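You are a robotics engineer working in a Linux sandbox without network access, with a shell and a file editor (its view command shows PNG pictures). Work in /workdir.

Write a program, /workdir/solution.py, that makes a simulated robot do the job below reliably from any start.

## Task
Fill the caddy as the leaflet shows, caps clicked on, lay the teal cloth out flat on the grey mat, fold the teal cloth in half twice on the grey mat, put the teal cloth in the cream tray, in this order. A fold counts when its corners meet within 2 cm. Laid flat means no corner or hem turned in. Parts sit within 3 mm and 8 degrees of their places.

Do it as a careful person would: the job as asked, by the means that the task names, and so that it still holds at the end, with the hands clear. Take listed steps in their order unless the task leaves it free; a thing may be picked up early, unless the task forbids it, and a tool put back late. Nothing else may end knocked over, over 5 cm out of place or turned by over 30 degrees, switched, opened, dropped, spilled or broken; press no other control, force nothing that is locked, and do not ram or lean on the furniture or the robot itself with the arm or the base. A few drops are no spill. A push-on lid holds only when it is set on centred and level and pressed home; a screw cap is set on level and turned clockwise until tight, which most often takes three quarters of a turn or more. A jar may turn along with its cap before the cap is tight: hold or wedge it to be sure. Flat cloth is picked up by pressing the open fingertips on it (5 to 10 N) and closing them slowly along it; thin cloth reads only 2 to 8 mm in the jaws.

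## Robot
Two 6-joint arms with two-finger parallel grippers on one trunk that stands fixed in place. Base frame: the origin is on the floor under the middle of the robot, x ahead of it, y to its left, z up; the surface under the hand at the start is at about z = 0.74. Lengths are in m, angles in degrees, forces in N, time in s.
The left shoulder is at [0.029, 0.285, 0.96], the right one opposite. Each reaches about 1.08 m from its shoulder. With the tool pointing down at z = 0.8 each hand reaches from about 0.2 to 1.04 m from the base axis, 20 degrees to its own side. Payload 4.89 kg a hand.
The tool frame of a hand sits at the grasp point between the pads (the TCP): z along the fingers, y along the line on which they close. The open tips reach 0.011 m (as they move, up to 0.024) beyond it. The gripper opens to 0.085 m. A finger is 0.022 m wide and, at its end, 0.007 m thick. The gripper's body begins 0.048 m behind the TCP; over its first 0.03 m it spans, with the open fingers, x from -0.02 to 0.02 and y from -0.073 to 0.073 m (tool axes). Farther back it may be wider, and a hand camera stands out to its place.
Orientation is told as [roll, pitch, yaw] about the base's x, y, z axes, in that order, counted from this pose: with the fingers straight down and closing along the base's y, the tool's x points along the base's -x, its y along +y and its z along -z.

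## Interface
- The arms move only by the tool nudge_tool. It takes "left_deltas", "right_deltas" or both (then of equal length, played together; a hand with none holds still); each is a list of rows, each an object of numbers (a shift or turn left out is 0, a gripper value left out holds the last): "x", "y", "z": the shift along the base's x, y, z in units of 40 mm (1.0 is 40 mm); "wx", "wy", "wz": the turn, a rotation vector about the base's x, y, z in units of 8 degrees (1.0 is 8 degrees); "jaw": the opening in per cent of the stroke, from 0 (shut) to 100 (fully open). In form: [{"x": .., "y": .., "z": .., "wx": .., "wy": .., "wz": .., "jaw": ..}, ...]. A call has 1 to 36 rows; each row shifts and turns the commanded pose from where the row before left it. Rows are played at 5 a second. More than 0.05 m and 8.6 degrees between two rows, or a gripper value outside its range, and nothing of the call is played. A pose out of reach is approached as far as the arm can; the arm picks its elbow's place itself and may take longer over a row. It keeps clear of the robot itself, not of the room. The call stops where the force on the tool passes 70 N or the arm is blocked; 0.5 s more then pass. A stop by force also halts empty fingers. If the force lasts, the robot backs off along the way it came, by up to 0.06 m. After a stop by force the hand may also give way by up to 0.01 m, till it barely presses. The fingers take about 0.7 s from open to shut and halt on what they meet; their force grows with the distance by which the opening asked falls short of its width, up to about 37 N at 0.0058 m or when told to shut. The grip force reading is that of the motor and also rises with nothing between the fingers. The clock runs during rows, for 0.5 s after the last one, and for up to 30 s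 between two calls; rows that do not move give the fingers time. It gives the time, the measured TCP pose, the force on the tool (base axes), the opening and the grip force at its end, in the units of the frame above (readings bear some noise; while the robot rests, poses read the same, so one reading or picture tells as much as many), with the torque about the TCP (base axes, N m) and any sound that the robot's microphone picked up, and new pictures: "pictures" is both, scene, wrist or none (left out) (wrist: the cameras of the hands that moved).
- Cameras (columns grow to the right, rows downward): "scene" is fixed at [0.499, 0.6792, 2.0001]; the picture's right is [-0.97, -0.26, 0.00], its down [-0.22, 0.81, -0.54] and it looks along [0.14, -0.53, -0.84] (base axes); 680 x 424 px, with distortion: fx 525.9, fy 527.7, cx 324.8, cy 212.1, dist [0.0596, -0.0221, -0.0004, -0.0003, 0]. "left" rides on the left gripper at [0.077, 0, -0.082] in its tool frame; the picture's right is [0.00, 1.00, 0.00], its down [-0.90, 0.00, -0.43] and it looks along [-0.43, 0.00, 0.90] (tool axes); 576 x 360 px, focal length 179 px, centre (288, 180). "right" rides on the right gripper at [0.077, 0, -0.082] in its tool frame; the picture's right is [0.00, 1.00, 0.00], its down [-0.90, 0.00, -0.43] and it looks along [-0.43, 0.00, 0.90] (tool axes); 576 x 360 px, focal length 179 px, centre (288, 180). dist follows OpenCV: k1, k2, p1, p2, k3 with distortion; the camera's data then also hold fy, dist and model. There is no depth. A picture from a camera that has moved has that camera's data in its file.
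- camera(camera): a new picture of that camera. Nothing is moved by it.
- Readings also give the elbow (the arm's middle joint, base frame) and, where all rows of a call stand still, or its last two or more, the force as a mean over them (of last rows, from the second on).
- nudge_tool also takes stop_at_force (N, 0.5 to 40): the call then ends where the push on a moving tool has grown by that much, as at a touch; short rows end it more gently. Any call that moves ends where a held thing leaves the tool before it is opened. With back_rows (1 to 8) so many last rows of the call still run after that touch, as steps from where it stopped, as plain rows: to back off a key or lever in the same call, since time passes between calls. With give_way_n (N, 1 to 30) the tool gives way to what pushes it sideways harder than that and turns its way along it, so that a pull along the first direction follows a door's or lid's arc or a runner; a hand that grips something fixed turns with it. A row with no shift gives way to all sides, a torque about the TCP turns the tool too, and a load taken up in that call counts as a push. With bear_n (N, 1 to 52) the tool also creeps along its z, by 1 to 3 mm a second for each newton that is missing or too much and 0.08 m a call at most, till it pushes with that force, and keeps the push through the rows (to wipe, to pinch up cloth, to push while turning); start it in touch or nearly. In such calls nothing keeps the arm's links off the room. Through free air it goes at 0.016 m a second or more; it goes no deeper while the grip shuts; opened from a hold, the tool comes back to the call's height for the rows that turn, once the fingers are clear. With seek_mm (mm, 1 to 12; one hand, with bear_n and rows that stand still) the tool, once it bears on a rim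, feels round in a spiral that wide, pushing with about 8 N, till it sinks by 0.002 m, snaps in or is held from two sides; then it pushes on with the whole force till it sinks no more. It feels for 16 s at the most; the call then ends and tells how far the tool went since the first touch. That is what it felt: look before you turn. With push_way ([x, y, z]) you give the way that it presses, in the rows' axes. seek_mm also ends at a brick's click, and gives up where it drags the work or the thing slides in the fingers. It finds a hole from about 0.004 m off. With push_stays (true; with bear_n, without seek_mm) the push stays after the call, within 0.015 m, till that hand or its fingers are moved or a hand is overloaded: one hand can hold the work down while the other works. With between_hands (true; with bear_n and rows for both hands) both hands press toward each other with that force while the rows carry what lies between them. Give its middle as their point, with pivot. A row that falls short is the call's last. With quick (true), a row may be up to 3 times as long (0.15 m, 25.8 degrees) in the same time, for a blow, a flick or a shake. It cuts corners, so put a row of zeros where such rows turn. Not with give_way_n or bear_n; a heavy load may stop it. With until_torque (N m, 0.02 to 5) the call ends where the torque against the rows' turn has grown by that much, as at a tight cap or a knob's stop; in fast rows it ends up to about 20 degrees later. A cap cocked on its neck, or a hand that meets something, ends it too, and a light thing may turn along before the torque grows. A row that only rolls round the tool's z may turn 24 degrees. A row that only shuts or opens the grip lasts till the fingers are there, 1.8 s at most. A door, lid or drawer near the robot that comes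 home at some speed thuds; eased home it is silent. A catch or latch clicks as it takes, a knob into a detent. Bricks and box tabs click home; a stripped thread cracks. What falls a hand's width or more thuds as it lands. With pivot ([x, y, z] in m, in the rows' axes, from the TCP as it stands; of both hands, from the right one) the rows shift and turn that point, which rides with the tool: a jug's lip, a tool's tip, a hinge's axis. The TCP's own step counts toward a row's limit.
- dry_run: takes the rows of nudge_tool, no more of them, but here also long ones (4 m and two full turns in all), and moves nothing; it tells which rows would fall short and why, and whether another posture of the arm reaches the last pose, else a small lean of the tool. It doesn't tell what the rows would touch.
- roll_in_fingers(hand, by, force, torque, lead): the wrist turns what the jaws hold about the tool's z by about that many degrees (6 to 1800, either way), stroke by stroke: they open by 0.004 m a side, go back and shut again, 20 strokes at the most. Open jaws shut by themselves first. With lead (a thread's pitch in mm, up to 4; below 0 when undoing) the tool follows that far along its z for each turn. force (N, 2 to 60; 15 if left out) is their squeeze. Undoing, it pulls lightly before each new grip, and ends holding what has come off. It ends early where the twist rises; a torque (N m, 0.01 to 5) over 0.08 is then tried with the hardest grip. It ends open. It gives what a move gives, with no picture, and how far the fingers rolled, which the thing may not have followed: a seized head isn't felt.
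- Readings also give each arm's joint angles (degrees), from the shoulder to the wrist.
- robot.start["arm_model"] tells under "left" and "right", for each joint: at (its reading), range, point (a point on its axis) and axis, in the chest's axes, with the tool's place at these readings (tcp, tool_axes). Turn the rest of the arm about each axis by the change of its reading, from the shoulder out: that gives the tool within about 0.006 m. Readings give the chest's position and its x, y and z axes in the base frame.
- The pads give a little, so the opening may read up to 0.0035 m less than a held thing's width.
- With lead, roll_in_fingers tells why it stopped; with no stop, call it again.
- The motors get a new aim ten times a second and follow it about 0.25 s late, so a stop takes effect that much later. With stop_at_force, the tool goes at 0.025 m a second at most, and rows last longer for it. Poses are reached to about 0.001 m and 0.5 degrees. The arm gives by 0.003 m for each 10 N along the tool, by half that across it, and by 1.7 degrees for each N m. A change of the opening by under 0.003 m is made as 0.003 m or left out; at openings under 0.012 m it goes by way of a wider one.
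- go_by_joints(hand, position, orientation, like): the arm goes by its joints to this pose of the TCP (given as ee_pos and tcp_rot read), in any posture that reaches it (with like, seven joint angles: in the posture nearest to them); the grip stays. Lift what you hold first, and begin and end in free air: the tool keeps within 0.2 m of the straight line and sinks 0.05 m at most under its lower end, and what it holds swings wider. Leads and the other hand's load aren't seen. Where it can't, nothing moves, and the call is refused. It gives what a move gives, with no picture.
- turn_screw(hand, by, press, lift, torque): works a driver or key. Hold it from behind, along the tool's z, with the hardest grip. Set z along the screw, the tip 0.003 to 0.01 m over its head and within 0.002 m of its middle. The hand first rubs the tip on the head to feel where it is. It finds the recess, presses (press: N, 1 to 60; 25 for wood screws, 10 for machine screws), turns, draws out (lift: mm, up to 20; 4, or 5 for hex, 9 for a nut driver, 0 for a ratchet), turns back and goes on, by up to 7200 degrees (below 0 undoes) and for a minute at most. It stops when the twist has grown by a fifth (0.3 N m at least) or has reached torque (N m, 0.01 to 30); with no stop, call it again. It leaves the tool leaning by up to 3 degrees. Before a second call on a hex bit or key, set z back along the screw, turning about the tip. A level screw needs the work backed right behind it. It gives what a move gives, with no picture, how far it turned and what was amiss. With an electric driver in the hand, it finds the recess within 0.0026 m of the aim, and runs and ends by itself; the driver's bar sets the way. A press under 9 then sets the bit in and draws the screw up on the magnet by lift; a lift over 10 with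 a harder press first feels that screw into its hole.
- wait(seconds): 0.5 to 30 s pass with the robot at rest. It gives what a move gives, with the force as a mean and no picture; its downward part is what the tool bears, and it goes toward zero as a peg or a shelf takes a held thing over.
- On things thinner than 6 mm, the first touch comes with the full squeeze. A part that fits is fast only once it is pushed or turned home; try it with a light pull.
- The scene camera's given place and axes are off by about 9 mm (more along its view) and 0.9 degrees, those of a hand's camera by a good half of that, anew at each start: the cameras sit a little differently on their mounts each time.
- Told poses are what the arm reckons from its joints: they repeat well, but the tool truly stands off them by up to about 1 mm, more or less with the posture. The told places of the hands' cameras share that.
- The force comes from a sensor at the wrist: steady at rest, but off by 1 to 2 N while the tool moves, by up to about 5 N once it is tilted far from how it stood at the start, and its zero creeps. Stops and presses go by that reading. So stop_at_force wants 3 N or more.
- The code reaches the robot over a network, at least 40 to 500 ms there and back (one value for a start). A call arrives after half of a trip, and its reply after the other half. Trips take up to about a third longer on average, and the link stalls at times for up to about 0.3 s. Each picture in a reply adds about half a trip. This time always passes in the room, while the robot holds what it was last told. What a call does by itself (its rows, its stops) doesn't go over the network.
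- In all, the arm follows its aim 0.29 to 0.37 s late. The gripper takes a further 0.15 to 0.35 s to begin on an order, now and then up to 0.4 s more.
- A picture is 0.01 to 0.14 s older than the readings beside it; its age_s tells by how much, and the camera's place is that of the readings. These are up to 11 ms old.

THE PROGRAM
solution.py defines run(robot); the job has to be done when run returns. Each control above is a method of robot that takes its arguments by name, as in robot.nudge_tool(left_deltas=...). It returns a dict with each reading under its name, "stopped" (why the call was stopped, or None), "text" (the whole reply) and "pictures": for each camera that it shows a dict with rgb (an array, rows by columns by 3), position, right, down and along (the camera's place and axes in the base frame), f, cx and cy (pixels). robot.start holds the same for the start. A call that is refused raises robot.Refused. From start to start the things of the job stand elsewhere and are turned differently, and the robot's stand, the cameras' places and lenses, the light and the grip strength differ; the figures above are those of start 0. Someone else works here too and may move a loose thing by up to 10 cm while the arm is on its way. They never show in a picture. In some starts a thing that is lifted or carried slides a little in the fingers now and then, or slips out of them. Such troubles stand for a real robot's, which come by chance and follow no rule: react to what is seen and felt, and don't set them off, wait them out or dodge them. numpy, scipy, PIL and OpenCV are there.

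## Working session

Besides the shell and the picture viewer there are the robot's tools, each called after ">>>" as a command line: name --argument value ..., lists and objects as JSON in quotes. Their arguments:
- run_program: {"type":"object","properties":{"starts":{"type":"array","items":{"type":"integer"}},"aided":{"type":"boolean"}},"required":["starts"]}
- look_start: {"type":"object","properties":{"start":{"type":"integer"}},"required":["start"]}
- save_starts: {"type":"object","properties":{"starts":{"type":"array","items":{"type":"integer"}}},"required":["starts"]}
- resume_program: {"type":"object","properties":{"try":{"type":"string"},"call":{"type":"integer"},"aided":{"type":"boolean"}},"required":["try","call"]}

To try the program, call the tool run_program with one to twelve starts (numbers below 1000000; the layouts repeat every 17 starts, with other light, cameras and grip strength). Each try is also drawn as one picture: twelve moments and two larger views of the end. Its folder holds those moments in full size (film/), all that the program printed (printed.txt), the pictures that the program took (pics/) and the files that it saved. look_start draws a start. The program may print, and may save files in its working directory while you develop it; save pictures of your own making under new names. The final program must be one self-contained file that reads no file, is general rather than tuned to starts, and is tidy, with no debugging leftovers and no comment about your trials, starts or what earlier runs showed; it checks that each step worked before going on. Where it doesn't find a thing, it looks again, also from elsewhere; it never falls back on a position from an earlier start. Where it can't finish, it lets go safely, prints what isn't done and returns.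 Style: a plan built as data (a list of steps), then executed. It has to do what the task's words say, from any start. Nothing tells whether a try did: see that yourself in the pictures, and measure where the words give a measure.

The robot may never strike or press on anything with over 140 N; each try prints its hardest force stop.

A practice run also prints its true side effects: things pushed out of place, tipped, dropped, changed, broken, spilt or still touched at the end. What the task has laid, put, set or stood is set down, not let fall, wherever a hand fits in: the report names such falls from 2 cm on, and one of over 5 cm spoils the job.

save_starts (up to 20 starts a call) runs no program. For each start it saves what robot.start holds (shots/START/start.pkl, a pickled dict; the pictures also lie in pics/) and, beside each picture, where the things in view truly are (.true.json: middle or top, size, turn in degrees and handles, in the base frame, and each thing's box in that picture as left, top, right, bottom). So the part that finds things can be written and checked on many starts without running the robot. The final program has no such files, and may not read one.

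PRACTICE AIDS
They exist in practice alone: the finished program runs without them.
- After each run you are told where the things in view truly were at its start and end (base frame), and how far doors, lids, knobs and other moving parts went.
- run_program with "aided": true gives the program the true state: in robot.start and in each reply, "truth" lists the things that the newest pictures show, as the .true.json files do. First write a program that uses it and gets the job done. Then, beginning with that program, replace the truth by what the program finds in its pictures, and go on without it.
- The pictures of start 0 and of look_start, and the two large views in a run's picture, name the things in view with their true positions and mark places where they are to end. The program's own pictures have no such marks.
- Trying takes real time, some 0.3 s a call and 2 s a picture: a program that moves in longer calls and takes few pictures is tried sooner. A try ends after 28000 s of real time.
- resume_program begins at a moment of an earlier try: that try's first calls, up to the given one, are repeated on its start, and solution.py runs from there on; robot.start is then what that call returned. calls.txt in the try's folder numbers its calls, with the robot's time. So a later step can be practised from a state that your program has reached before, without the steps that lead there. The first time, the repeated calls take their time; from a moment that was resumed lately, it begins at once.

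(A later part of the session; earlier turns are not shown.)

```bash
cd /workdir; cat dev/e_room.py dev/f_caddy.py
```

```text
# ---------------------------------------------------------------- the workplace

TRAVEL_Z = 0.93


class Workplace:
    """The robot and what it knows of the table."""

    def __init__(self, robot):
        self.rig = Rig(robot)
        self.mat = self.table = self.caddy = self.tray = None
        self.hold = self.free_corner = None
        self.standing = {}
        self.placed = {}

    def spot(self, ahead, left):
        """A point of the table, counted from the middle of the mat."""
        return self.mat.centre + frame(self.mat.yaw) @ [ahead, left]

    def grid(self, cell):
        corners = np.array([self.spot(x, y) for x in (self.table.low[0], self.table.high[0])
                            for y in (self.table.low[1], self.table.high[1])])
        return Grid(corners.min(0), corners.max(0), cell)

    def hover(self, hand, xy, z, yaw=0.0, gap=STROKE, lean=(0.0, 0.0)):
        return Pose(at(xy, z), self.rig.leaning(hand, at(xy, z), down(yaw, lean)), gap)

    def travel(self, hand, pose, height=TRAVEL_Z):
        """The way to a pose over everything that stands on the table."""
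        here, goal = self.rig.position(hand), pose.position
        if dist(here[:2], goal[:2]) < 0.01:
            return [pose]
        way = []
        if here[2] < height - 0.01:
            way.append(Pose(at(here, height), self.rig.leaning(hand, at(here, height), self.rig.axes(hand))))
        if goal[2] < height - 0.01:
            way.append(Pose(at(goal, height), self.rig.leaning(hand, at(goal, height), pose.axes), pose.gap))
        return way + [pose]

    def fly(self, height=TRAVEL_Z, still=0, **poses):
        for _ in range(3):
            paths = {hand: self.travel(hand, pose, height) for hand, pose in poses.items()}
            if self.rig.move(still=still, **paths) or not self.rig.felt_leave():
                return

    def look_from(self, hand, pose, height=TRAVEL_Z):
        self.fly(height, 1, **{hand: pose})
        return self.rig.look(hand)

    def parked(self, hand, gap=STROKE):
        return self.hover(hand, self.spot(-0.17, 0.38 * SIDE[hand]), 1.0, gap=gap)


def get_bearings(place):
    """Finds the mat and the table, and learns on the mat's edges how the hand cameras sit."""
    rig = place.rig
    views = [rig.view(name, picture) for name, picture in rig.robot.start["pictures"].items()]
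    for ahead in (0.45, 0.6, 0.7):
        place.mat = find_mat(views)
        if place.mat:
            break
        rig.move(still=1, **{hand: place.hover(hand, (ahead, 0.25 * SIDE[hand]), 1.1) for hand in HANDS})
        views = [rig.look(name) for name in rig.cameras]
    if not place.mat:
        raise Failed("the grey mat is not to be seen")

    views, mats = {hand: [] for hand in HANDS}, {}
    for shift in (0.0, 0.03, -0.04):
        for ahead, out, z, yaw, lean in ((-0.04, 0.17, 1.0, 0, 0), (-0.04, 0.17, 0.94, 75, 0), (0.0, 0.17, 0.89, 0, -20),
                                         (-0.04, 0.17, 0.94, -75, 0), (-0.1, 0.3, 0.98, 0, -10)):
            rig.move(still=2, **{hand: place.hover(hand, place.spot(ahead + shift, out * SIDE[hand]), z, yaw * SIDE[hand],
                                                   lean=(lean, 0)) for hand in HANDS})
            for hand in HANDS:
                views[hand].append(rig.look(hand))
        place.mat = find_mat(views["left"] + views["right"]) or place.mat
        mats = {hand: calibrate(rig.cameras[hand], views[hand], place.mat) for hand in HANDS}
        if all(mats.values()):
            place.mat = Square(*np.array([np.mean(values, 0) for values in zip(*mats.values())], object))
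            place.table = find_table(views["left"] + views["right"], place.mat)
            note(place.mat, place.table[1:], [rig.cameras[h].mount for h in HANDS])  #DEV
            return
    raise Failed("the hand cameras can't be lined up on the mat")


# ---------------------------------------------------------------- filling the caddy

WORKER = "right"
CAMERA_BEHIND = 0.077
JAW_ROOM = 0.016
SQUEEZE = 0.012
CAP_OVERLAP = 0.0105
LOOK_Z = 0.885
CARRY_HEIGHT = 0.025
TRIES = 7
# Rounds of places to look from: ahead and left of the middle of the mat, and height.
VANTAGES = (((-0.09, -0.2, 0.96), (-0.09, -0.37, 0.96), (-0.09, -0.53, 0.96), (0.04, -0.42, 0.97)),
            ((0.02, -0.2, 0.95), (-0.1, -0.05, 0.95), (-0.14, -0.29, 0.92), (-0.14, -0.46, 0.92), (0.03, -0.56, 0.95)),
            ((0.0, -0.33, 0.92), (0.05, -0.08, 0.96), (-0.06, 0.08, 0.98)))


def survey(place, wanted=None, rounds=1, gap=STROKE):
    """Notes where the caddy and the loose parts stand; looks from more places till it has seen the wanted one."""
    grid, views = place.grid(0.002), []
    grid = Grid(grid.low, (grid.xy[-1, -1, 0], place.spot(0, 0.2)[1]), grid.cell)
    before_leaflet = (grid.xy - place.mat.centre) @ heading(place.mat.yaw) < 0.17
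    for number, spots in enumerate(VANTAGES, 1):
        views += [place.look_from(WORKER, place.hover(WORKER, place.spot(x, y), z, gap=gap)) for x, y, z in spots]
        if number < rounds:
            continue
        place.caddy = place.caddy or find_caddy(views, grid)
        if place.caddy is None:
            continue
        allowed, place.standing = place.table.covers(grid.xy) & ~place.caddy.covers(grid.xy), {}
        for thing in PARTS:
            if thing not in place.placed:
                xy, quality = find_part(views, grid, thing, allowed & before_leaflet)
                if quality < 0.45 and number == len(VANTAGES):
                    xy, quality = find_part(views, grid, thing, allowed)
                    quality -= 0.25
                note('survey', thing.name, xy, round(quality, 2), off(thing, xy))  #DEV
                if quality >= 0.45:
                    place.standing[thing] = xy
        if wanted is None or wanted in place.standing:
            return
    raise Failed(f"the {wanted.name if place.caddy and wanted else 'caddy'} is not to be seen")


def pitched(yaw, pitch):
    return down(yaw, pitch * heading(yaw))


def look_down_on(place, xy, yaw=0.0, gap=STROKE, z=LOOK_Z):
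    """A picture with the camera right over the point, or as near to that as the arm reaches."""
    for offset in (CAMERA_BEHIND, 0.05, 0.02):
        pose = Pose(at(xy + offset * heading(yaw), z), down(yaw), gap)
        if place.rig.reaches(WORKER, pose.position, pose.axes):
            return place.look_from(WORKER, pose, z)
    return place.look_from(WORKER, place.hover(WORKER, xy, z, yaw, gap), z)


def measure_caddy(place, gap=STROKE, z=LOOK_Z):
    """Takes the caddy's exact place from a close view, and gives that view."""
    for tried in range(4):
        if place.caddy is None:
            survey(place, None, min(1 + tried // 2, len(VANTAGES)), gap)
        view = look_down_on(place, place.caddy.centre - [0.02 + 0.01 * tried, 0.0], gap=gap, z=z)
        place.caddy = fit_caddy(view, place.caddy)
        if place.caddy:
            return view
    raise Failed("the caddy's sockets can't be made out")


def obstacles(place, but):
    """What stands on the table, as upright cylinders: place, radius and height."""
    feet = [(thing, xy, 0.0) for thing, xy in place.standing.items() if thing != but]
    feet += [(thing, place.caddy.socket(thing.socket), z - TABLE_Z) for thing, z in place.placed.items()]
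    cylinders = [(xy, max(upper, lower) / 1000, raised + top / 1000)
                 for thing, xy, raised in feet for _, top, upper, _, lower in thing.bands]
    return cylinders + [(place.caddy.socket(colour), rim + 0.003, RIM_Z - TABLE_Z) for colour, (_, _, rim) in SOCKETS.items()]


def hand_boxes(grip, half_gap, pitch):
    """Fingers, links, body and camera of a hand with its tips at this height, as level boxes: the height of the
    underside, how far the middle lies behind the tips, and half the size."""
    sin, cos = np.sin(np.radians(pitch)), np.cos(np.radians(pitch))
    shapes = ((-0.004, 0.0, (0.012, half_gap + 0.014)), (0.034, 0.0, (0.02, half_gap + 0.032)),
              (0.07, 0.0, (0.03, 0.073)), (0.086, CAMERA_BEHIND, (0.025, 0.035)))
    return [(grip + up * cos - (back + size[0] - 0.012) * sin, up * sin + back * cos, size) for up, back, size in shapes]


def clearance(xy, yaw, behind, size, spot, radius):
    outside = np.abs((spot - xy) @ frame(yaw) + [behind, 0.0]) - size
    return np.linalg.norm(np.maximum(outside, 0), axis=-1) + np.minimum(outside.max(-1), 0) - radius


def grasp_yaw(place, thing, xy, pitch):
    """The turn of the hand that keeps it farthest from the part's neighbours."""
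    boxes, others = hand_boxes(thing.grip, thing.radius + JAW_ROOM / 2, pitch), obstacles(place, thing)

    def room(yaw):
        return min([0.015] + [clearance(xy, yaw, behind, size, spot, radius) for underside, behind, size in boxes
                              for spot, radius, top in others if top > underside]) - 2e-5 * abs(yaw)

    return max(np.arange(-90, 91, 7.5), key=room)


class Hold:
    """A part in the hand: where its foot is in the tool's axes, and where it was taken from."""

    def __init__(self, rig, thing, pitch, foot):
        self.rig, self.thing, self.pitch, self.origin, self.yaw = rig, thing, pitch, foot[:2], rig.yaw(WORKER)
        self.offset = rig.axes(WORKER).T @ (foot - rig.position(WORKER))

    def foot(self):
        return self.rig.position(WORKER) + self.rig.axes(WORKER) @ self.offset

    def pose(self, xy, z, yaw):
        """The hand's pose that has the part upright with its foot there."""
        axes = pitched(yaw, self.pitch)
        return Pose(at(xy, z) - axes @ self.offset, axes)

    def firm(self):
        return 0.0015 - SQUEEZE < self.rig.gap(WORKER) - 2 * self.thing.radius < 0.003

    def sag(self, view):
        """How far the part has slid down in the fingers; the hold takes a clear slide into account."""
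        slides = np.arange(0, self.thing.height - self.thing.grip, 0.002)
        fits = [match_part(view, self.thing, self.foot() - slide * UP, 2)[1] or 0.0 for slide in slides]
        note('sag', np.round(fits, 2)[:14], inhand(self.rig, self.thing))  #DEV
        slide = slides[np.argmax(fits)] if max(fits) > fits[0] + 0.06 else 0.0
        self.offset = self.offset - self.rig.axes(WORKER).T @ (slide * UP)
        return slide


def low_way(place, hold, goal, yaw):
    """Poses that take a held part to the goal round its neighbours rather than over them, so that it can't fall far."""
    thing, start, first_yaw = hold.thing, hold.foot()[:2], place.rig.yaw(WORKER)
    grid = Grid(np.minimum(start, goal) - 0.12, np.maximum(start, goal) + [0.03, 0.12], 0.01)
    sag = min(CARRY_HEIGHT, 0.6 * (thing.height - thing.grip))
    boxes = [(0.01 - sag, 0.0, (0.9 * thing.radius,) * 2)] + hand_boxes(thing.grip, thing.radius, hold.pitch)
    height = np.full(grid.xy.shape[:2], CARRY_HEIGHT)
    for spot, radius, top in obstacles(place, thing):
        for underside, behind, size in boxes:
            for angle in np.linspace(first_yaw, yaw, 1 + int(abs(yaw - first_yaw) / 12 + 0.8)):
                near = clearance(grid.xy, angle, behind, size, spot, radius) < 0.012
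                height[near] = np.maximum(height[near], top + 0.01 - underside)
    toll = 1 + 100 * (height - CARRY_HEIGHT) + 30 * ~place.table.covers(grid.xy, -0.04)
    cells, links = np.arange(height.size).reshape(height.shape), []
    for here, there in ((cells[1:], cells[:-1]), (cells[:, 1:], cells[:, :-1]),
                        (cells[1:, 1:], cells[:-1, :-1]), (cells[1:, :-1], cells[:-1, 1:])):
        length = dist(*grid.xy.reshape(-1, 2)[[here[0, 0], there[0, 0]]])
        links.append([length * (toll.flat[here.ravel()] + toll.flat[there.ravel()]), here.ravel(), there.ravel()])
    costs, heres, theres = (np.concatenate(column) for column in zip(*links))
    first, last = (cells[tuple(np.round(grid.index(xy)).astype(int))] for xy in (start, goal))
    onward = dijkstra(sparse.coo_matrix((costs, (heres, theres)), (height.size,) * 2), False, last, True)[1]
    way = [first]
    while way[-1] != last:
        way.append(onward[way[-1]])
    points = [start, *grid.xy.reshape(-1, 2)[way[1:-1]], goal]
    heights = ndimage.grey_closing(height.flat[[first, *way[1:-1], last]], 7, mode="nearest")
    levels, yaws, poses = TABLE_Z + np.maximum(heights[:-1], heights[1:]), np.linspace(first_yaw, yaw, len(points)), []
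    for k, level in enumerate(levels):
        if k == 0 or level != levels[k - 1]:
            poses.append(hold.pose(points[k], level, yaws[k]))
        poses.append(hold.pose(points[k + 1], level, yaws[k + 1]))
    note('way', len(points), np.round(heights * 1000).astype(int)[::2])  #DEV
    return poses


def locate(place, thing, pitch):
    """The foot of a loose part, from a close view, and the yaw at which to take it."""
    top_hides_colour = thing.bands[0][0] is None and thing.bands[0][4] > 5
    for rounds in (1, 1, 2, 2, 3):
        if thing not in place.standing:
            survey(place, thing, rounds)
        xy = place.standing[thing]
        yaw = grasp_yaw(place, thing, xy, pitch)
        view = look_down_on(place, xy - 0.07 * top_hides_colour * heading(yaw), yaw, 2 * thing.radius + JAW_ROOM)
        foot, quality = fit_part(view, thing, at(xy, TABLE_Z), 14)
        note('pick', thing.name, yaw, foot, round(quality, 2), off(thing, foot))  #DEV
        if quality > 0.62:
            place.standing[thing] = foot[:2]
            return foot, grasp_yaw(place, thing, foot[:2], pitch)
        del place.standing[thing]
    raise Failed(f"the {thing.name} doesn't stand where it can be taken")


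def lower(place, position, short):
    """Lowers the hand toward a point till it is held up, and on past a mere brush. Gives the height that is left."""
    rig = place.rig
    for _ in range(4):
        before = rig.position(WORKER)[2]
        rig.go(WORKER, Pose(position), step=0.004, stop_at_force=5)
        left = rig.position(WORKER)[2] - position[2]
        if left < short or before - rig.position(WORKER)[2] < 0.001:
            break
    return left


def let_go(place, thing):
    rig, place.hold = place.rig, None
    rig.set_gap(**{WORKER: 2 * thing.radius + 0.009})
    here = rig.position(WORKER)
    rig.shift(0.015, **{WORKER: Pose(here + (thing.height - thing.grip + 0.01) * UP)})
    rig.shift(**{WORKER: Pose(at(here, max(LOOK_Z, rig.position(WORKER)[2])))})


def stand_down(place, hold):
    """Sets the part down on the table where it is."""
    xy = hold.foot()[:2]
    lower(place, hold.pose(xy, TABLE_Z - 0.01, place.rig.yaw(WORKER)).position, 0.014)
    place.standing[hold.thing] = xy


def pick_up(place, thing, pitch):
    """Takes the part and lifts it off the table. Gives the hold, or None if the hand is empty."""
    rig = place.rig
    foot, yaw = locate(place, thing, pitch)
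    axes, slant = pitched(yaw, pitch), np.radians(pitch)
    tips = foot + at(0.006 * np.tan(slant) * heading(yaw), thing.grip + 0.011 * np.sin(slant))
    grasp = tips - tip_reach(2 * thing.radius) * axes[:, 2]
    rig.go(WORKER, Pose(at(grasp, LOOK_Z), axes), Pose(grasp + (thing.height - thing.grip + 0.012) * UP), still=1)
    seen, quality = fit_part(rig.look(WORKER), thing, foot, 6)
    note('hover', (seen - foot) * 1000, round(quality, 2))  #DEV
    if quality < 0.5 or dist(seen, foot) > 0.005 or lower(place, grasp, 0.002) > 0.002:
        rig.go(WORKER, Pose(at(rig.position(WORKER), LOOK_Z)))
        return None
    rig.go(WORKER, Pose(grasp, axes), still=1)
    hold = place.hold = Hold(rig, thing, pitch, foot)
    rig.set_gap(**{WORKER: 2 * thing.radius - SQUEEZE})
    if hold.firm() and rig.go(WORKER, Pose(grasp + CARRY_HEIGHT * UP), step=0.01, still=1) and hold.firm():
        if hold.sag(rig.look(WORKER)) == 0:
            del place.standing[thing]
            return hold
        stand_down(place, hold)
    let_go(place, thing)
    return None


def pitch_for(place, thing):
    """How far the fingers must point forward for the arm to reach the part's place in the caddy."""
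    xy = place.caddy.socket(thing.socket)
    for pitch in range(0, 45, 5):
        if place.rig.reaches(WORKER, at(xy + [0.004, 0], LOOK_Z + 0.01), pitched(place.caddy.yaw, pitch)):
            break
    return pitch


def bear(place, hold, xy, yaw):
    """Carries the part to over this point; False if it fell on the way."""
    place.rig.go(WORKER, *low_way(place, hold, xy, yaw), step=0.0145, still=1)
    if not hold.firm():
        note('SLIP', hold.foot())  #DEV
        place.standing[hold.thing] = hold.foot()[:2]
    return hold.firm()


def put_back(place, hold):
    if bear(place, hold, hold.origin, hold.yaw):
        stand_down(place, hold)


def bring_over(place, hold, beside, z):
    """Brings the part's foot just over the height z at its socket, or that far beside the socket's middle.
    Gives that point; None if the part fell."""
    rig, socket = place.rig, hold.thing.socket
    for _ in range(3):
        if not bear(place, hold, place.caddy.socket(socket) + beside, place.caddy.yaw):
            return None
        view = rig.look(WORKER)
        hold.sag(view)
        caddy = fit_caddy(view, place.caddy)
        note('over', caddy and (caddy.socket(socket) - place.caddy.socket(socket)) * 1000, int(np.sum(np.abs(fit_caddy.fit.fun) < 0.0007)))  #DEV
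        if caddy and dist(caddy.socket(socket), place.caddy.socket(socket)) < 0.003:
            break
        before = place.caddy.centre
        measure_caddy(place, None, LOOK_Z + hold.thing.grip)
        if dist(before, place.caddy.centre) < 0.003:
            rig.go(WORKER, Pose(at(hold.pose(place.caddy.socket(socket), z, 0.0).position, rig.position(WORKER)[2])))
            break
    xy = place.caddy.socket(socket) + beside
    for clear in (0.01, 0.006):
        rig.go(WORKER, hold.pose(xy, z + clear, place.caddy.yaw), step=0.015, still=1)
    return xy if hold.firm() else None


def feel_in(place, hold, xy, z):
    """Lowers the part till its foot is at the height z, feeling for the way in if it catches. False if it finds none."""
    rig, home = place.rig, hold.pose(xy, z, place.caddy.yaw).position
    if lower(place, home - 0.006 * UP, 0.009) > 0.011:
        note('SNAG', (rig.position(WORKER) - home) * 1000)  #DEV
        rig.play({WORKER: [{}] * 3}, bear_n=8, seek_mm=4, push_way=DOWNWARD)
    note('seat', (rig.position(WORKER) - home) * 1000)  #DEV
    return rig.position(WORKER)[2] < home[2] + 0.007


def shows(place, view, thing, z):
    """Whether the view shows the part in its socket, with its foot at this height."""
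    xy = place.caddy.socket(thing.socket)
    foot, quality = fit_part(view, thing, at(xy, z), 4)
    note('sits', thing.name, (foot[:2] - xy) * 1000, round(quality, 2), true_of(thing))  #DEV
    return quality > thing.match and dist(foot[:2], xy) < 0.006


def sits(place, thing, z):
    """Looks at the part's socket from above, and if that leaves a doubt, from two sides."""
    return shows(place, measure_caddy(place), thing, z) or any(
        shows(place, look_down_on(place, place.caddy.socket(thing.socket) + beside, z=LOOK_Z + 0.02), thing, z)
        for beside in ([-0.12, 0.0], [-0.07, 0.1]))


def set_in_socket(place, thing):
    for _ in range(TRIES):
        hold = pick_up(place, thing, pitch_for(place, thing))
        if hold is None:
            continue
        xy = bring_over(place, hold, 0.0, RIM_Z)
        if xy is not None and not feel_in(place, hold, xy, SOCKET_FLOOR_Z):
            put_back(place, hold)
        let_go(place, thing)
        if sits(place, thing, SOCKET_FLOOR_Z):
            place.standing.pop(thing, None)
            place.placed[thing] = SOCKET_FLOOR_Z
            return
    raise Failed(f"the {thing.name} can't be put in")


def press_home(place, snaps):
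    """Pushes down harder and harder till a cap has snapped on since this count of snaps."""
    rig = place.rig
    for force in (18, 26, 36):
        rig.play({WORKER: [{}] * 8}, bear_n=force, push_way=DOWNWARD)
        note('press', force, rig.snaps - snaps)  #DEV
        if rig.snaps > snaps:
            break
    rig.go(WORKER, Pose(rig.position(WORKER) + 0.002 * UP), step=0.003)


def put_cap_on(place, colour):
    rig, thing, host = place.rig, CAPS[colour], BOTTLES[colour]
    seat, snaps = SOCKET_FLOOR_Z + host.height - CAP_OVERLAP, place.rig.snaps
    for _ in range(TRIES):
        view = look_down_on(place, place.caddy.socket(colour))
        neck, quality = fit_part(view, host, at(place.caddy.socket(colour), SOCKET_FLOOR_Z), 4)
        beside = neck[:2] - place.caddy.socket(colour)
        note('neck', beside * 1000, round(quality, 2), off(host, neck))  #DEV
        if quality < 0.55 or np.linalg.norm(beside) > 0.003:
            measure_caddy(place)
            continue
        hold = pick_up(place, thing, pitch_for(place, host))
        if hold is None:
            continue
        xy = bring_over(place, hold, beside, seat + CAP_OVERLAP)
        if xy is not None:
            if feel_in(place, hold, xy, seat):
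                press_home(place, snaps)
            if rig.snaps == snaps and hold.firm():
                put_back(place, hold)
        let_go(place, thing)
        if sits(place, thing, seat):
            if rig.snaps == snaps:
                top = tips_over(place, WORKER, place.caddy.socket(colour), seat + thing.height - MAT_Z, down())
                place.fly(LOOK_Z, **{WORKER: Pose(top.position + 0.012 * UP, top.axes, 0.0)})
                lower(place, top.position - 0.005 * UP, 0.01)
                press_home(place, snaps)
                let_go(place, thing)
            if rig.snaps > snaps:
                place.standing.pop(thing, None)
                place.placed[thing] = seat
                return
    raise Failed(f"the {thing.name} can't be clicked on")


def check_caddy(place):
    """Looks the filled caddy over, and puts back what has come out of it meanwhile."""
    views = [measure_caddy(place), look_down_on(place, place.caddy.centre - [0.14, 0.03], z=LOOK_Z + 0.02)]
    for thing in [*CAPS.values(), *TOOLS]:
        z = place.placed[thing]
        if not (any(shows(place, view, thing, z) for view in views) or sits(place, thing, z)):
            del place.placed[thing]
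            if thing in TOOLS:
                set_in_socket(place, thing)
            else:
                put_cap_on(place, thing.socket)
```

```bash
cd /workdir; cat dev/g_cloth.py dev/h_handle.py
```

```text
# ---------------------------------------------------------------- seeing the cloth

CLOTH_SIDE = 0.295
CLOTH_Z = MAT_Z + 0.001
Tip = namedtuple("Tip", "xy inward angle hems")


class Outline:
    """The cloth's silhouette on the table, as a closed line of evenly spaced points."""
    STEP = 0.002

    def __init__(self, grid, mask):
        self.grid, self.mask = grid, mask
        self.area = mask.sum() * grid.cell ** 2
        self.centre = grid.xy[mask].mean(0)
        line = max(cv2.findContours(mask.astype(np.uint8), cv2.RETR_EXTERNAL, cv2.CHAIN_APPROX_NONE)[0], key=len)
        line = ndimage.gaussian_filter1d(grid.low + line[:, 0, ::-1] * grid.cell, 1.0, axis=0, mode="wrap")
        if cv2.contourArea(line.astype(np.float32), oriented=True) < 0:
            line = line[::-1]
        way = np.r_[0, np.cumsum(np.linalg.norm(np.diff(line, axis=0), axis=1))]
        self.points = np.column_stack([np.interp(np.arange(0, way[-1], self.STEP), way, line[:, k]) for k in (0, 1)])

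    def along(self, index, length):
        return self.points[(index + int(round(length / self.STEP))) % len(self.points)]

    def tip(self, index, length=0.03):
        xy = self.points[index]
        hems = [unit(self.along(index, s * length) - self.along(index, s * 0.004)) for s in (1, -1)]
        angle = (bearing(hems[1]) - bearing(hems[0])) % 360
        return Tip(xy, heading(bearing(hems[0]) + angle / 2), angle, hems)

    def end(self, way, slack=0.02):
        """The sharpest point among those that lie farthest this way."""
        reach = self.points @ way
        near = np.flatnonzero(reach > reach.max() - slack)
        return self.tip(min(near, key=lambda k: self.tip(k, 0.016).angle - 1500 * reach[k]))

    def corners(self):
        """The points at which the outline turns by about a right angle."""
        angles = np.array([self.tip(k, 0.024).angle for k in range(len(self.points))])
        sharpest = angles == ndimage.minimum_filter1d(angles, 25, mode="wrap")
        return [self.tip(k, 0.05) for k in np.flatnonzero(sharpest & (angles < 125))]

    def depth(self, xy):
        """How far these points lie inside the outline; below zero, outside."""
        xy = np.atleast_2d(xy)
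        away = np.linalg.norm(xy[:, None] - self.points, axis=-1).min(1)
        return np.where(self.grid.read(self.mask, xy) > 0.5, away, -away)

    def edge(self, start, way):
        """Where a ray from inside leaves the cloth."""
        ray = start + np.arange(0, 0.3, 0.0002)[:, None] * way
        return ray[np.argmax(self.grid.read(self.mask, ray) < 0.5)]

    def yaw(self, about=0.0):
        return about + wrap(cv2.minAreaRect((self.points * 1000).astype(np.float32))[2] - about, 90)


class Quad:
    """Four straight hems fitted to an outline. Its own axes u (ahead) and v (left) run from -1 to 1."""
    SIGNS = ((1, 1), (-1, 1), (-1, -1), (1, -1))

    def __init__(self, outline, about=0.0):
        axes = frame(outline.yaw(about))
        ends = [np.argmax(outline.points @ (axes @ signs)) for signs in self.SIGNS]
        lines = []
        for first, last in zip(ends, np.roll(ends, -1)):
            hem = np.roll(outline.points, -first, 0)[:max((last - first) % len(outline.points), 8)]
            hem = hem[len(hem) // 8:len(hem) - len(hem) // 8]
            line = cv2.fitLine((hem * 1000).astype(np.float32), cv2.DIST_HUBER, 1.5, 0.01, 0.01).ravel().astype(float)
            lines.append((across(line[:2]), across(line[:2]) @ line[2:] / 1000))
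        self.corners = np.array([np.linalg.lstsq([a[0], b[0]], [a[1], b[1]], rcond=None)[0]
                                 for a, b in zip(lines[-1:] + lines, lines)])
        self.centre = self.corners.mean(0)
        self.length = (dist(self.point(1, 1), self.point(-1, 1)) + dist(self.point(1, -1), self.point(-1, -1))) / 2
        self.width = (dist(self.point(1, 1), self.point(1, -1)) + dist(self.point(-1, 1), self.point(-1, -1))) / 2
        self.sides = np.linalg.norm(self.corners - np.roll(self.corners, -1, 0), axis=1)
        self.yaw = bearing(self.point(1, 0) - self.point(-1, 0))
        self.skew = abs(wrap(bearing(self.point(0, 1) - self.point(0, -1)) - self.yaw - 90))
        border = np.vstack([np.linspace(a, b, 40)[7:-7] for a, b in zip(self.corners, np.roll(self.corners, -1, 0))])
        self.ragged = np.abs(outline.depth(border)).max()
        self.lacks = -outline.depth(self.corners)

    def point(self, u, v):
        return sum((1 + u * su) * (1 + v * sv) / 4 * corner for (su, sv), corner in zip(self.SIGNS, self.corners))


def see_cloth(views, grid):
    """The outline of the largest teal patch, or None."""
    mask = (overhead(views, grid, "teal", CLOTH_Z, 12) > 0.5).astype(np.uint8)
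    mask = cv2.morphologyEx(cv2.morphologyEx(mask, cv2.MORPH_OPEN, disc(1.5)), cv2.MORPH_CLOSE, disc(0.003 / grid.cell))
    labels, _ = ndimage.label(mask)
    mask = labels == 1 + np.argmax(np.bincount(labels.ravel(), minlength=2)[1:])
    if mask.sum() * grid.cell ** 2 < 0.001:
        return None
    hidden = ~np.any([view.sees(grid.pixels(view, CLOTH_Z)) for view in views], 0)
    hull = cv2.fillConvexPoly(np.zeros(mask.shape, np.uint8), cv2.convexHull(cv2.findNonZero(mask.astype(np.uint8))), 1)
    outline = Outline(grid, ndimage.binary_fill_holes(mask | (hull & cv2.dilate(hidden.astype(np.uint8), disc(3)) > 0)))
    outline.views = views  #DEV
    return outline


def around(xy, reach=0.3):
    return Grid(xy - reach, xy + reach, 0.001)


def show(name, outline, marks=(), middle=None, reach=0.23):  #DEV
    middle = outline.centre if middle is None else middle  #DEV
    grid = Grid(middle - reach, middle + reach, reach / 200)  #DEV
    total, count = 0, 0  #DEV
    for view in outline.views:  #DEV
        pixels = grid.pixels(view, CLOTH_Z); w = view.sees(pixels)[..., None] + 1e-6 * view.sample(pixels, np.ones_like(view.clear))[..., None]; w = w / np.linalg.norm(lifted(grid.xy, CLOTH_Z) - view.origin, axis=-1)[..., None] ** 12  #DEV
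        total, count = total + view.sample(pixels) * w, count + w  #DEV
    image = np.clip(total / (count + 1e-9), 0, 255).astype(np.uint8)[:400, :400][::-1, ::-1, ::-1].copy()  #DEV
    dot = lambda xy: tuple(399 - int(v) for v in np.round(grid.index(xy))[::-1])  #DEV
    for p in outline.points[::3]: cv2.circle(image, dot(p), 0, (0, 255, 255))  #DEV
    for p in marks: cv2.circle(image, dot(p), 3, (0, 0, 255), -1)  #DEV
    t = getattr(globals().get('SPY'), 'truth', {}).get('teal cloth')  #DEV
    for k, p in enumerate(t['own_corners'] if t else []):  #DEV
        cv2.circle(image, dot(p[:2]), 4, (255, 0, 255), 1); cv2.putText(image, str(k), dot(np.array(p[:2]) + [0, .008]), 0, .4, (255, 0, 255))  #DEV
    if t:  #DEV
        c = np.array(t['own_corners']); d = [int(1000 * dist(c[i], c[j])) for i, j in ((0, 1), (1, 2), (2, 3), (3, 0), (0, 2), (1, 3))]  #DEV
        cv2.putText(image, f"{t['lies_open']} {d}", (2, 394), 0, .5, (255, 255, 0), 1)  #DEV
        note('TRUE', name, round(outline.area, 4), t['lies_open'], d, np.round((c[:, 2] - MAT_Z) * 1000).astype(int), t['top_z'])  #DEV
    keep(name, image)  #DEV


# ---------------------------------------------------------------- handling the cloth

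PINCH_FORCE = 8
EMPTY_GAP = 0.0007
LOW_TRAVEL_Z = 0.86


class Lost(Exception):
    """The cloth isn't in the fingers, or doesn't lie as it should."""


class Untidy(Lost):
    """The cloth lies about as it should, but not well enough to be sure of."""


def closing_along(way, about=0.0):
    """The yaw nearest to the given one at which the fingers close along this direction."""
    return about + wrap(bearing(way) - 90 - about, 180)


def tips_over(place, hand, xy, height, axes, gap=0.0):
    """The pose with the lowest edge of the finger tips so high over this point of the mat."""
    def tcp(tool):
        return at(xy, MAT_Z + height) - tip_reach(gap) * tool[:, 2] + 0.011 * abs(tool[2, 0]) * UP

    leant = axes
    for _ in range(2):
        leant = place.rig.leaning(hand, [tcp(leant), tcp(leant) + 0.03 * UP], axes, level=height < 0.05)
    return Pose(tcp(leant), leant)


def tips_of(rig, hand):
    """Where the finger tips are; their height counts from the mat."""
    return rig.position(hand) + tip_reach(rig.gap(hand)) * rig.axes(hand)[:, 2] - MAT_Z * UP


def clear_of_caddy(place, xy, yaw):
    """Whether a hand that is turned so can pinch there without touching what stands in the caddy."""
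    return all(clearance(xy, yaw, behind, size, spot, radius) > 0.006 for underside, behind, size in hand_boxes(0.0, 0.03, 0)
               for spot, radius, top in obstacles(place, None) if top > underside)


def rise(place, hands, height, step=0.02, still=0):
    rig = place.rig
    rig.shift(step, still, **{hand: Pose(rig.position(hand) + height * UP) for hand in hands})


def press_on(place, grips, gap, force, clear=0.006, **options):
    """Sets the open finger tips of one or both hands on the cloth. A grip is a point and the tool's axes."""
    rig = place.rig
    low = {hand: tips_over(place, hand, xy, clear, axes, gap) for hand, (xy, axes) in grips.items()}
    place.fly(LOW_TRAVEL_Z, **{hand: Pose(pose.position + 0.03 * UP, pose.axes, gap) for hand, pose in low.items()})
    if any(dist(rig.position(hand), pose.position) > 0.04 for hand, pose in low.items()):
        raise Lost("the hand doesn't get to the cloth")
    rig.shift(0.015, 1, **low)
    rig.play({hand: [{}] * 5 for hand in grips}, bear_n=force, push_way=DOWNWARD, **options)


def lift_grip(place, hands):
    """Shuts the fingers and lifts them off the mat. Gives the hands that hold cloth."""
    rig = place.rig
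    rig.set_gap(**{hand: 0.0 for hand in hands})
    rig.shift(0.008, 2, **{hand: Pose(rig.position(hand) + 0.016 * UP, gap=0.0) for hand in hands})
    note('gaps', {h: (rig.gap(h), rig.reply[h + '_grasp_force']) for h in hands})  #DEV
    return [hand for hand in hands if rig.gap(hand) > EMPTY_GAP]


def pinch(place, grips, gap, clear=0.006, force=PINCH_FORCE):
    """Gathers the cloth under the finger tips and lifts it a little. Gives the hands that hold it."""
    rig = place.rig
    press_on(place, grips, gap, force, clear)
    for _ in range(4):
        now = max(0.013, *map(rig.gap, grips))
        rows = [{"jaw": float(100 * g / STROKE)} for g in np.linspace(now, 0.013, 2 + int(max(now - 0.02, 0) / 0.006))[1:]]
        if rig.play({hand: rows for hand in grips}, bear_n=force, push_way=DOWNWARD):
            break
    return lift_grip(place, grips)


def unpinch(place, gap):
    """Presses what both hands have pinched up down again, and smooths it by opening the fingers on it."""
    rise(place, HANDS, -0.012, 0.006)
    for rows in ([{}] * 5, [{"jaw": float(100 * g / STROKE)} for g in np.linspace(0.013, gap, 8)]):
        place.rig.play({hand: rows for hand in HANDS}, bear_n=PINCH_FORCE, push_way=DOWNWARD)
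    place.rig.set_gap(left=gap, right=gap)
    rise(place, HANDS, 0.04)


def scoop(place, hand, edge, out, level, travel):
    """Takes all layers at a point of the cloth's edge: the outer finger, tilted down onto the mat, slides in and pushes
    them up against the inner one. Hand and jaws take short turns, so that this one doesn't shift the top layer."""
    rig, gap = place.rig, travel + 0.004

    def pose(opening, height):
        axes = turn(at(across(out), 0) * np.degrees(np.arcsin(0.003 / (opening + 0.007)))) @ level
        closing = axes[:, 1] * np.sign(axes[:2, 1] @ out)
        pad = at(edge + (opening - travel) * out, MAT_Z + height + 0.007 * abs(axes[2, 1]) + 0.011 * abs(axes[2, 0]))
        return Pose(pad - closing * opening / 2 - tip_reach(opening) * axes[:, 2], axes)

    place.fly(LOW_TRAVEL_Z, **{hand: pose(gap, 0.035)._replace(gap=gap)})
    rig.shift(0.015, 2, **{hand: pose(gap, 0.006)})
    if dist(rig.position(hand), pose(gap, 0.006).position) > 0.006:
        raise Lost("the hand doesn't get to the cloth")
    rig.play({hand: [{}] * 5}, bear_n=PINCH_FORCE, push_way=DOWNWARD)
    height, path = rig.position(hand)[2] - pose(gap, 0.0).position[2], []
    for opening in np.arange(gap - 0.004, 0.0155, -0.004):
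        path += [pose(opening + 0.002, height), Pose(None, None, opening)]
    rig.go(hand, *path, pose(0.012, height), bear_n=PINCH_FORCE, push_way=DOWNWARD)
    return bool(lift_grip(place, [hand]))


def carry(place, *stations, step=ROW_SHIFT, still=0):
    """Takes hands that hold the cloth through stations, each a pose per hand, and makes sure that they still do."""
    rig = place.rig
    for poses in stations:
        rig.shift(step, still, **poses)
        if any(rig.gap(hand) < EMPTY_GAP for hand in poses):
            raise Lost("the cloth slipped from the fingers")
        if any(dist(rig.position(hand), pose.position) > 0.02 for hand, pose in poses.items()):
            raise Lost("the hand is held up")


def sweep(place, stations, step=ROW_SHIFT, still=0):
    """Like carry, but without a halt at the stations."""
    rig = place.rig
    if not rig.move(step, still, **{hand: [poses[hand] for poses in stations] for hand in stations[0]}):
        carry(place, stations[-1], step=step, still=still)
    if any(rig.gap(hand) < EMPTY_GAP for hand in stations[0]):
        raise Lost("the cloth slipped from the fingers")


def release(place, *hands, gap=0.035):
    rig = place.rig
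    rig.set_gap(**{hand: gap for hand in hands})
    rig.shift(0.02, **{hand: Pose(rig.position(hand) - 0.05 * rig.axes(hand)[:, 2]) for hand in hands})


def abreast(place, middle, angle, width, height, axes):
    """Both hands side by side, facing this way, with their finger tips so far apart."""
    return {hand: tips_over(place, hand, middle + SIDE[hand] * width / 2 * heading(angle + 90), height, axes[hand])
            for hand in HANDS}


def aside(place, hand):
    return place.hover(hand, place.spot(-0.12, 0.33 * SIDE[hand]), 0.95)


def look_at_cloth(place, hand, xy, z=0.93):
    outline = see_cloth([place.look_from(hand, place.hover(hand, xy + [0.04, 0.0], z), z)], around(xy))
    if outline is None:
        raise Lost("the cloth isn't where it was laid")
    return outline


def overview(place):
    """The cloth's outline, seen by both hands from over the mat, or else from over the rest of the table."""
    rig, views = place.rig, []
    for ahead, out, z in ((-0.06, 0.11, 1.0), (0.04, 0.3, 1.05), (-0.12, 0.42, 1.05)):
        place.fly(still=2, **{hand: place.hover(hand, place.spot(ahead, out * SIDE[hand]), z) for hand in HANDS})
        views += [rig.look(hand) for hand in HANDS]
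        outline = see_cloth(views, place.grid(0.003))
        if outline:
            return see_cloth(views, around(outline.centre))
    raise Failed("the teal cloth is not to be seen on the table")


def on_mat(place, points, margin=0.0):
    return bool(np.all(np.abs((points - place.mat.centre) @ frame(place.mat.yaw)) < MAT_SIDE / 2 + margin))
```

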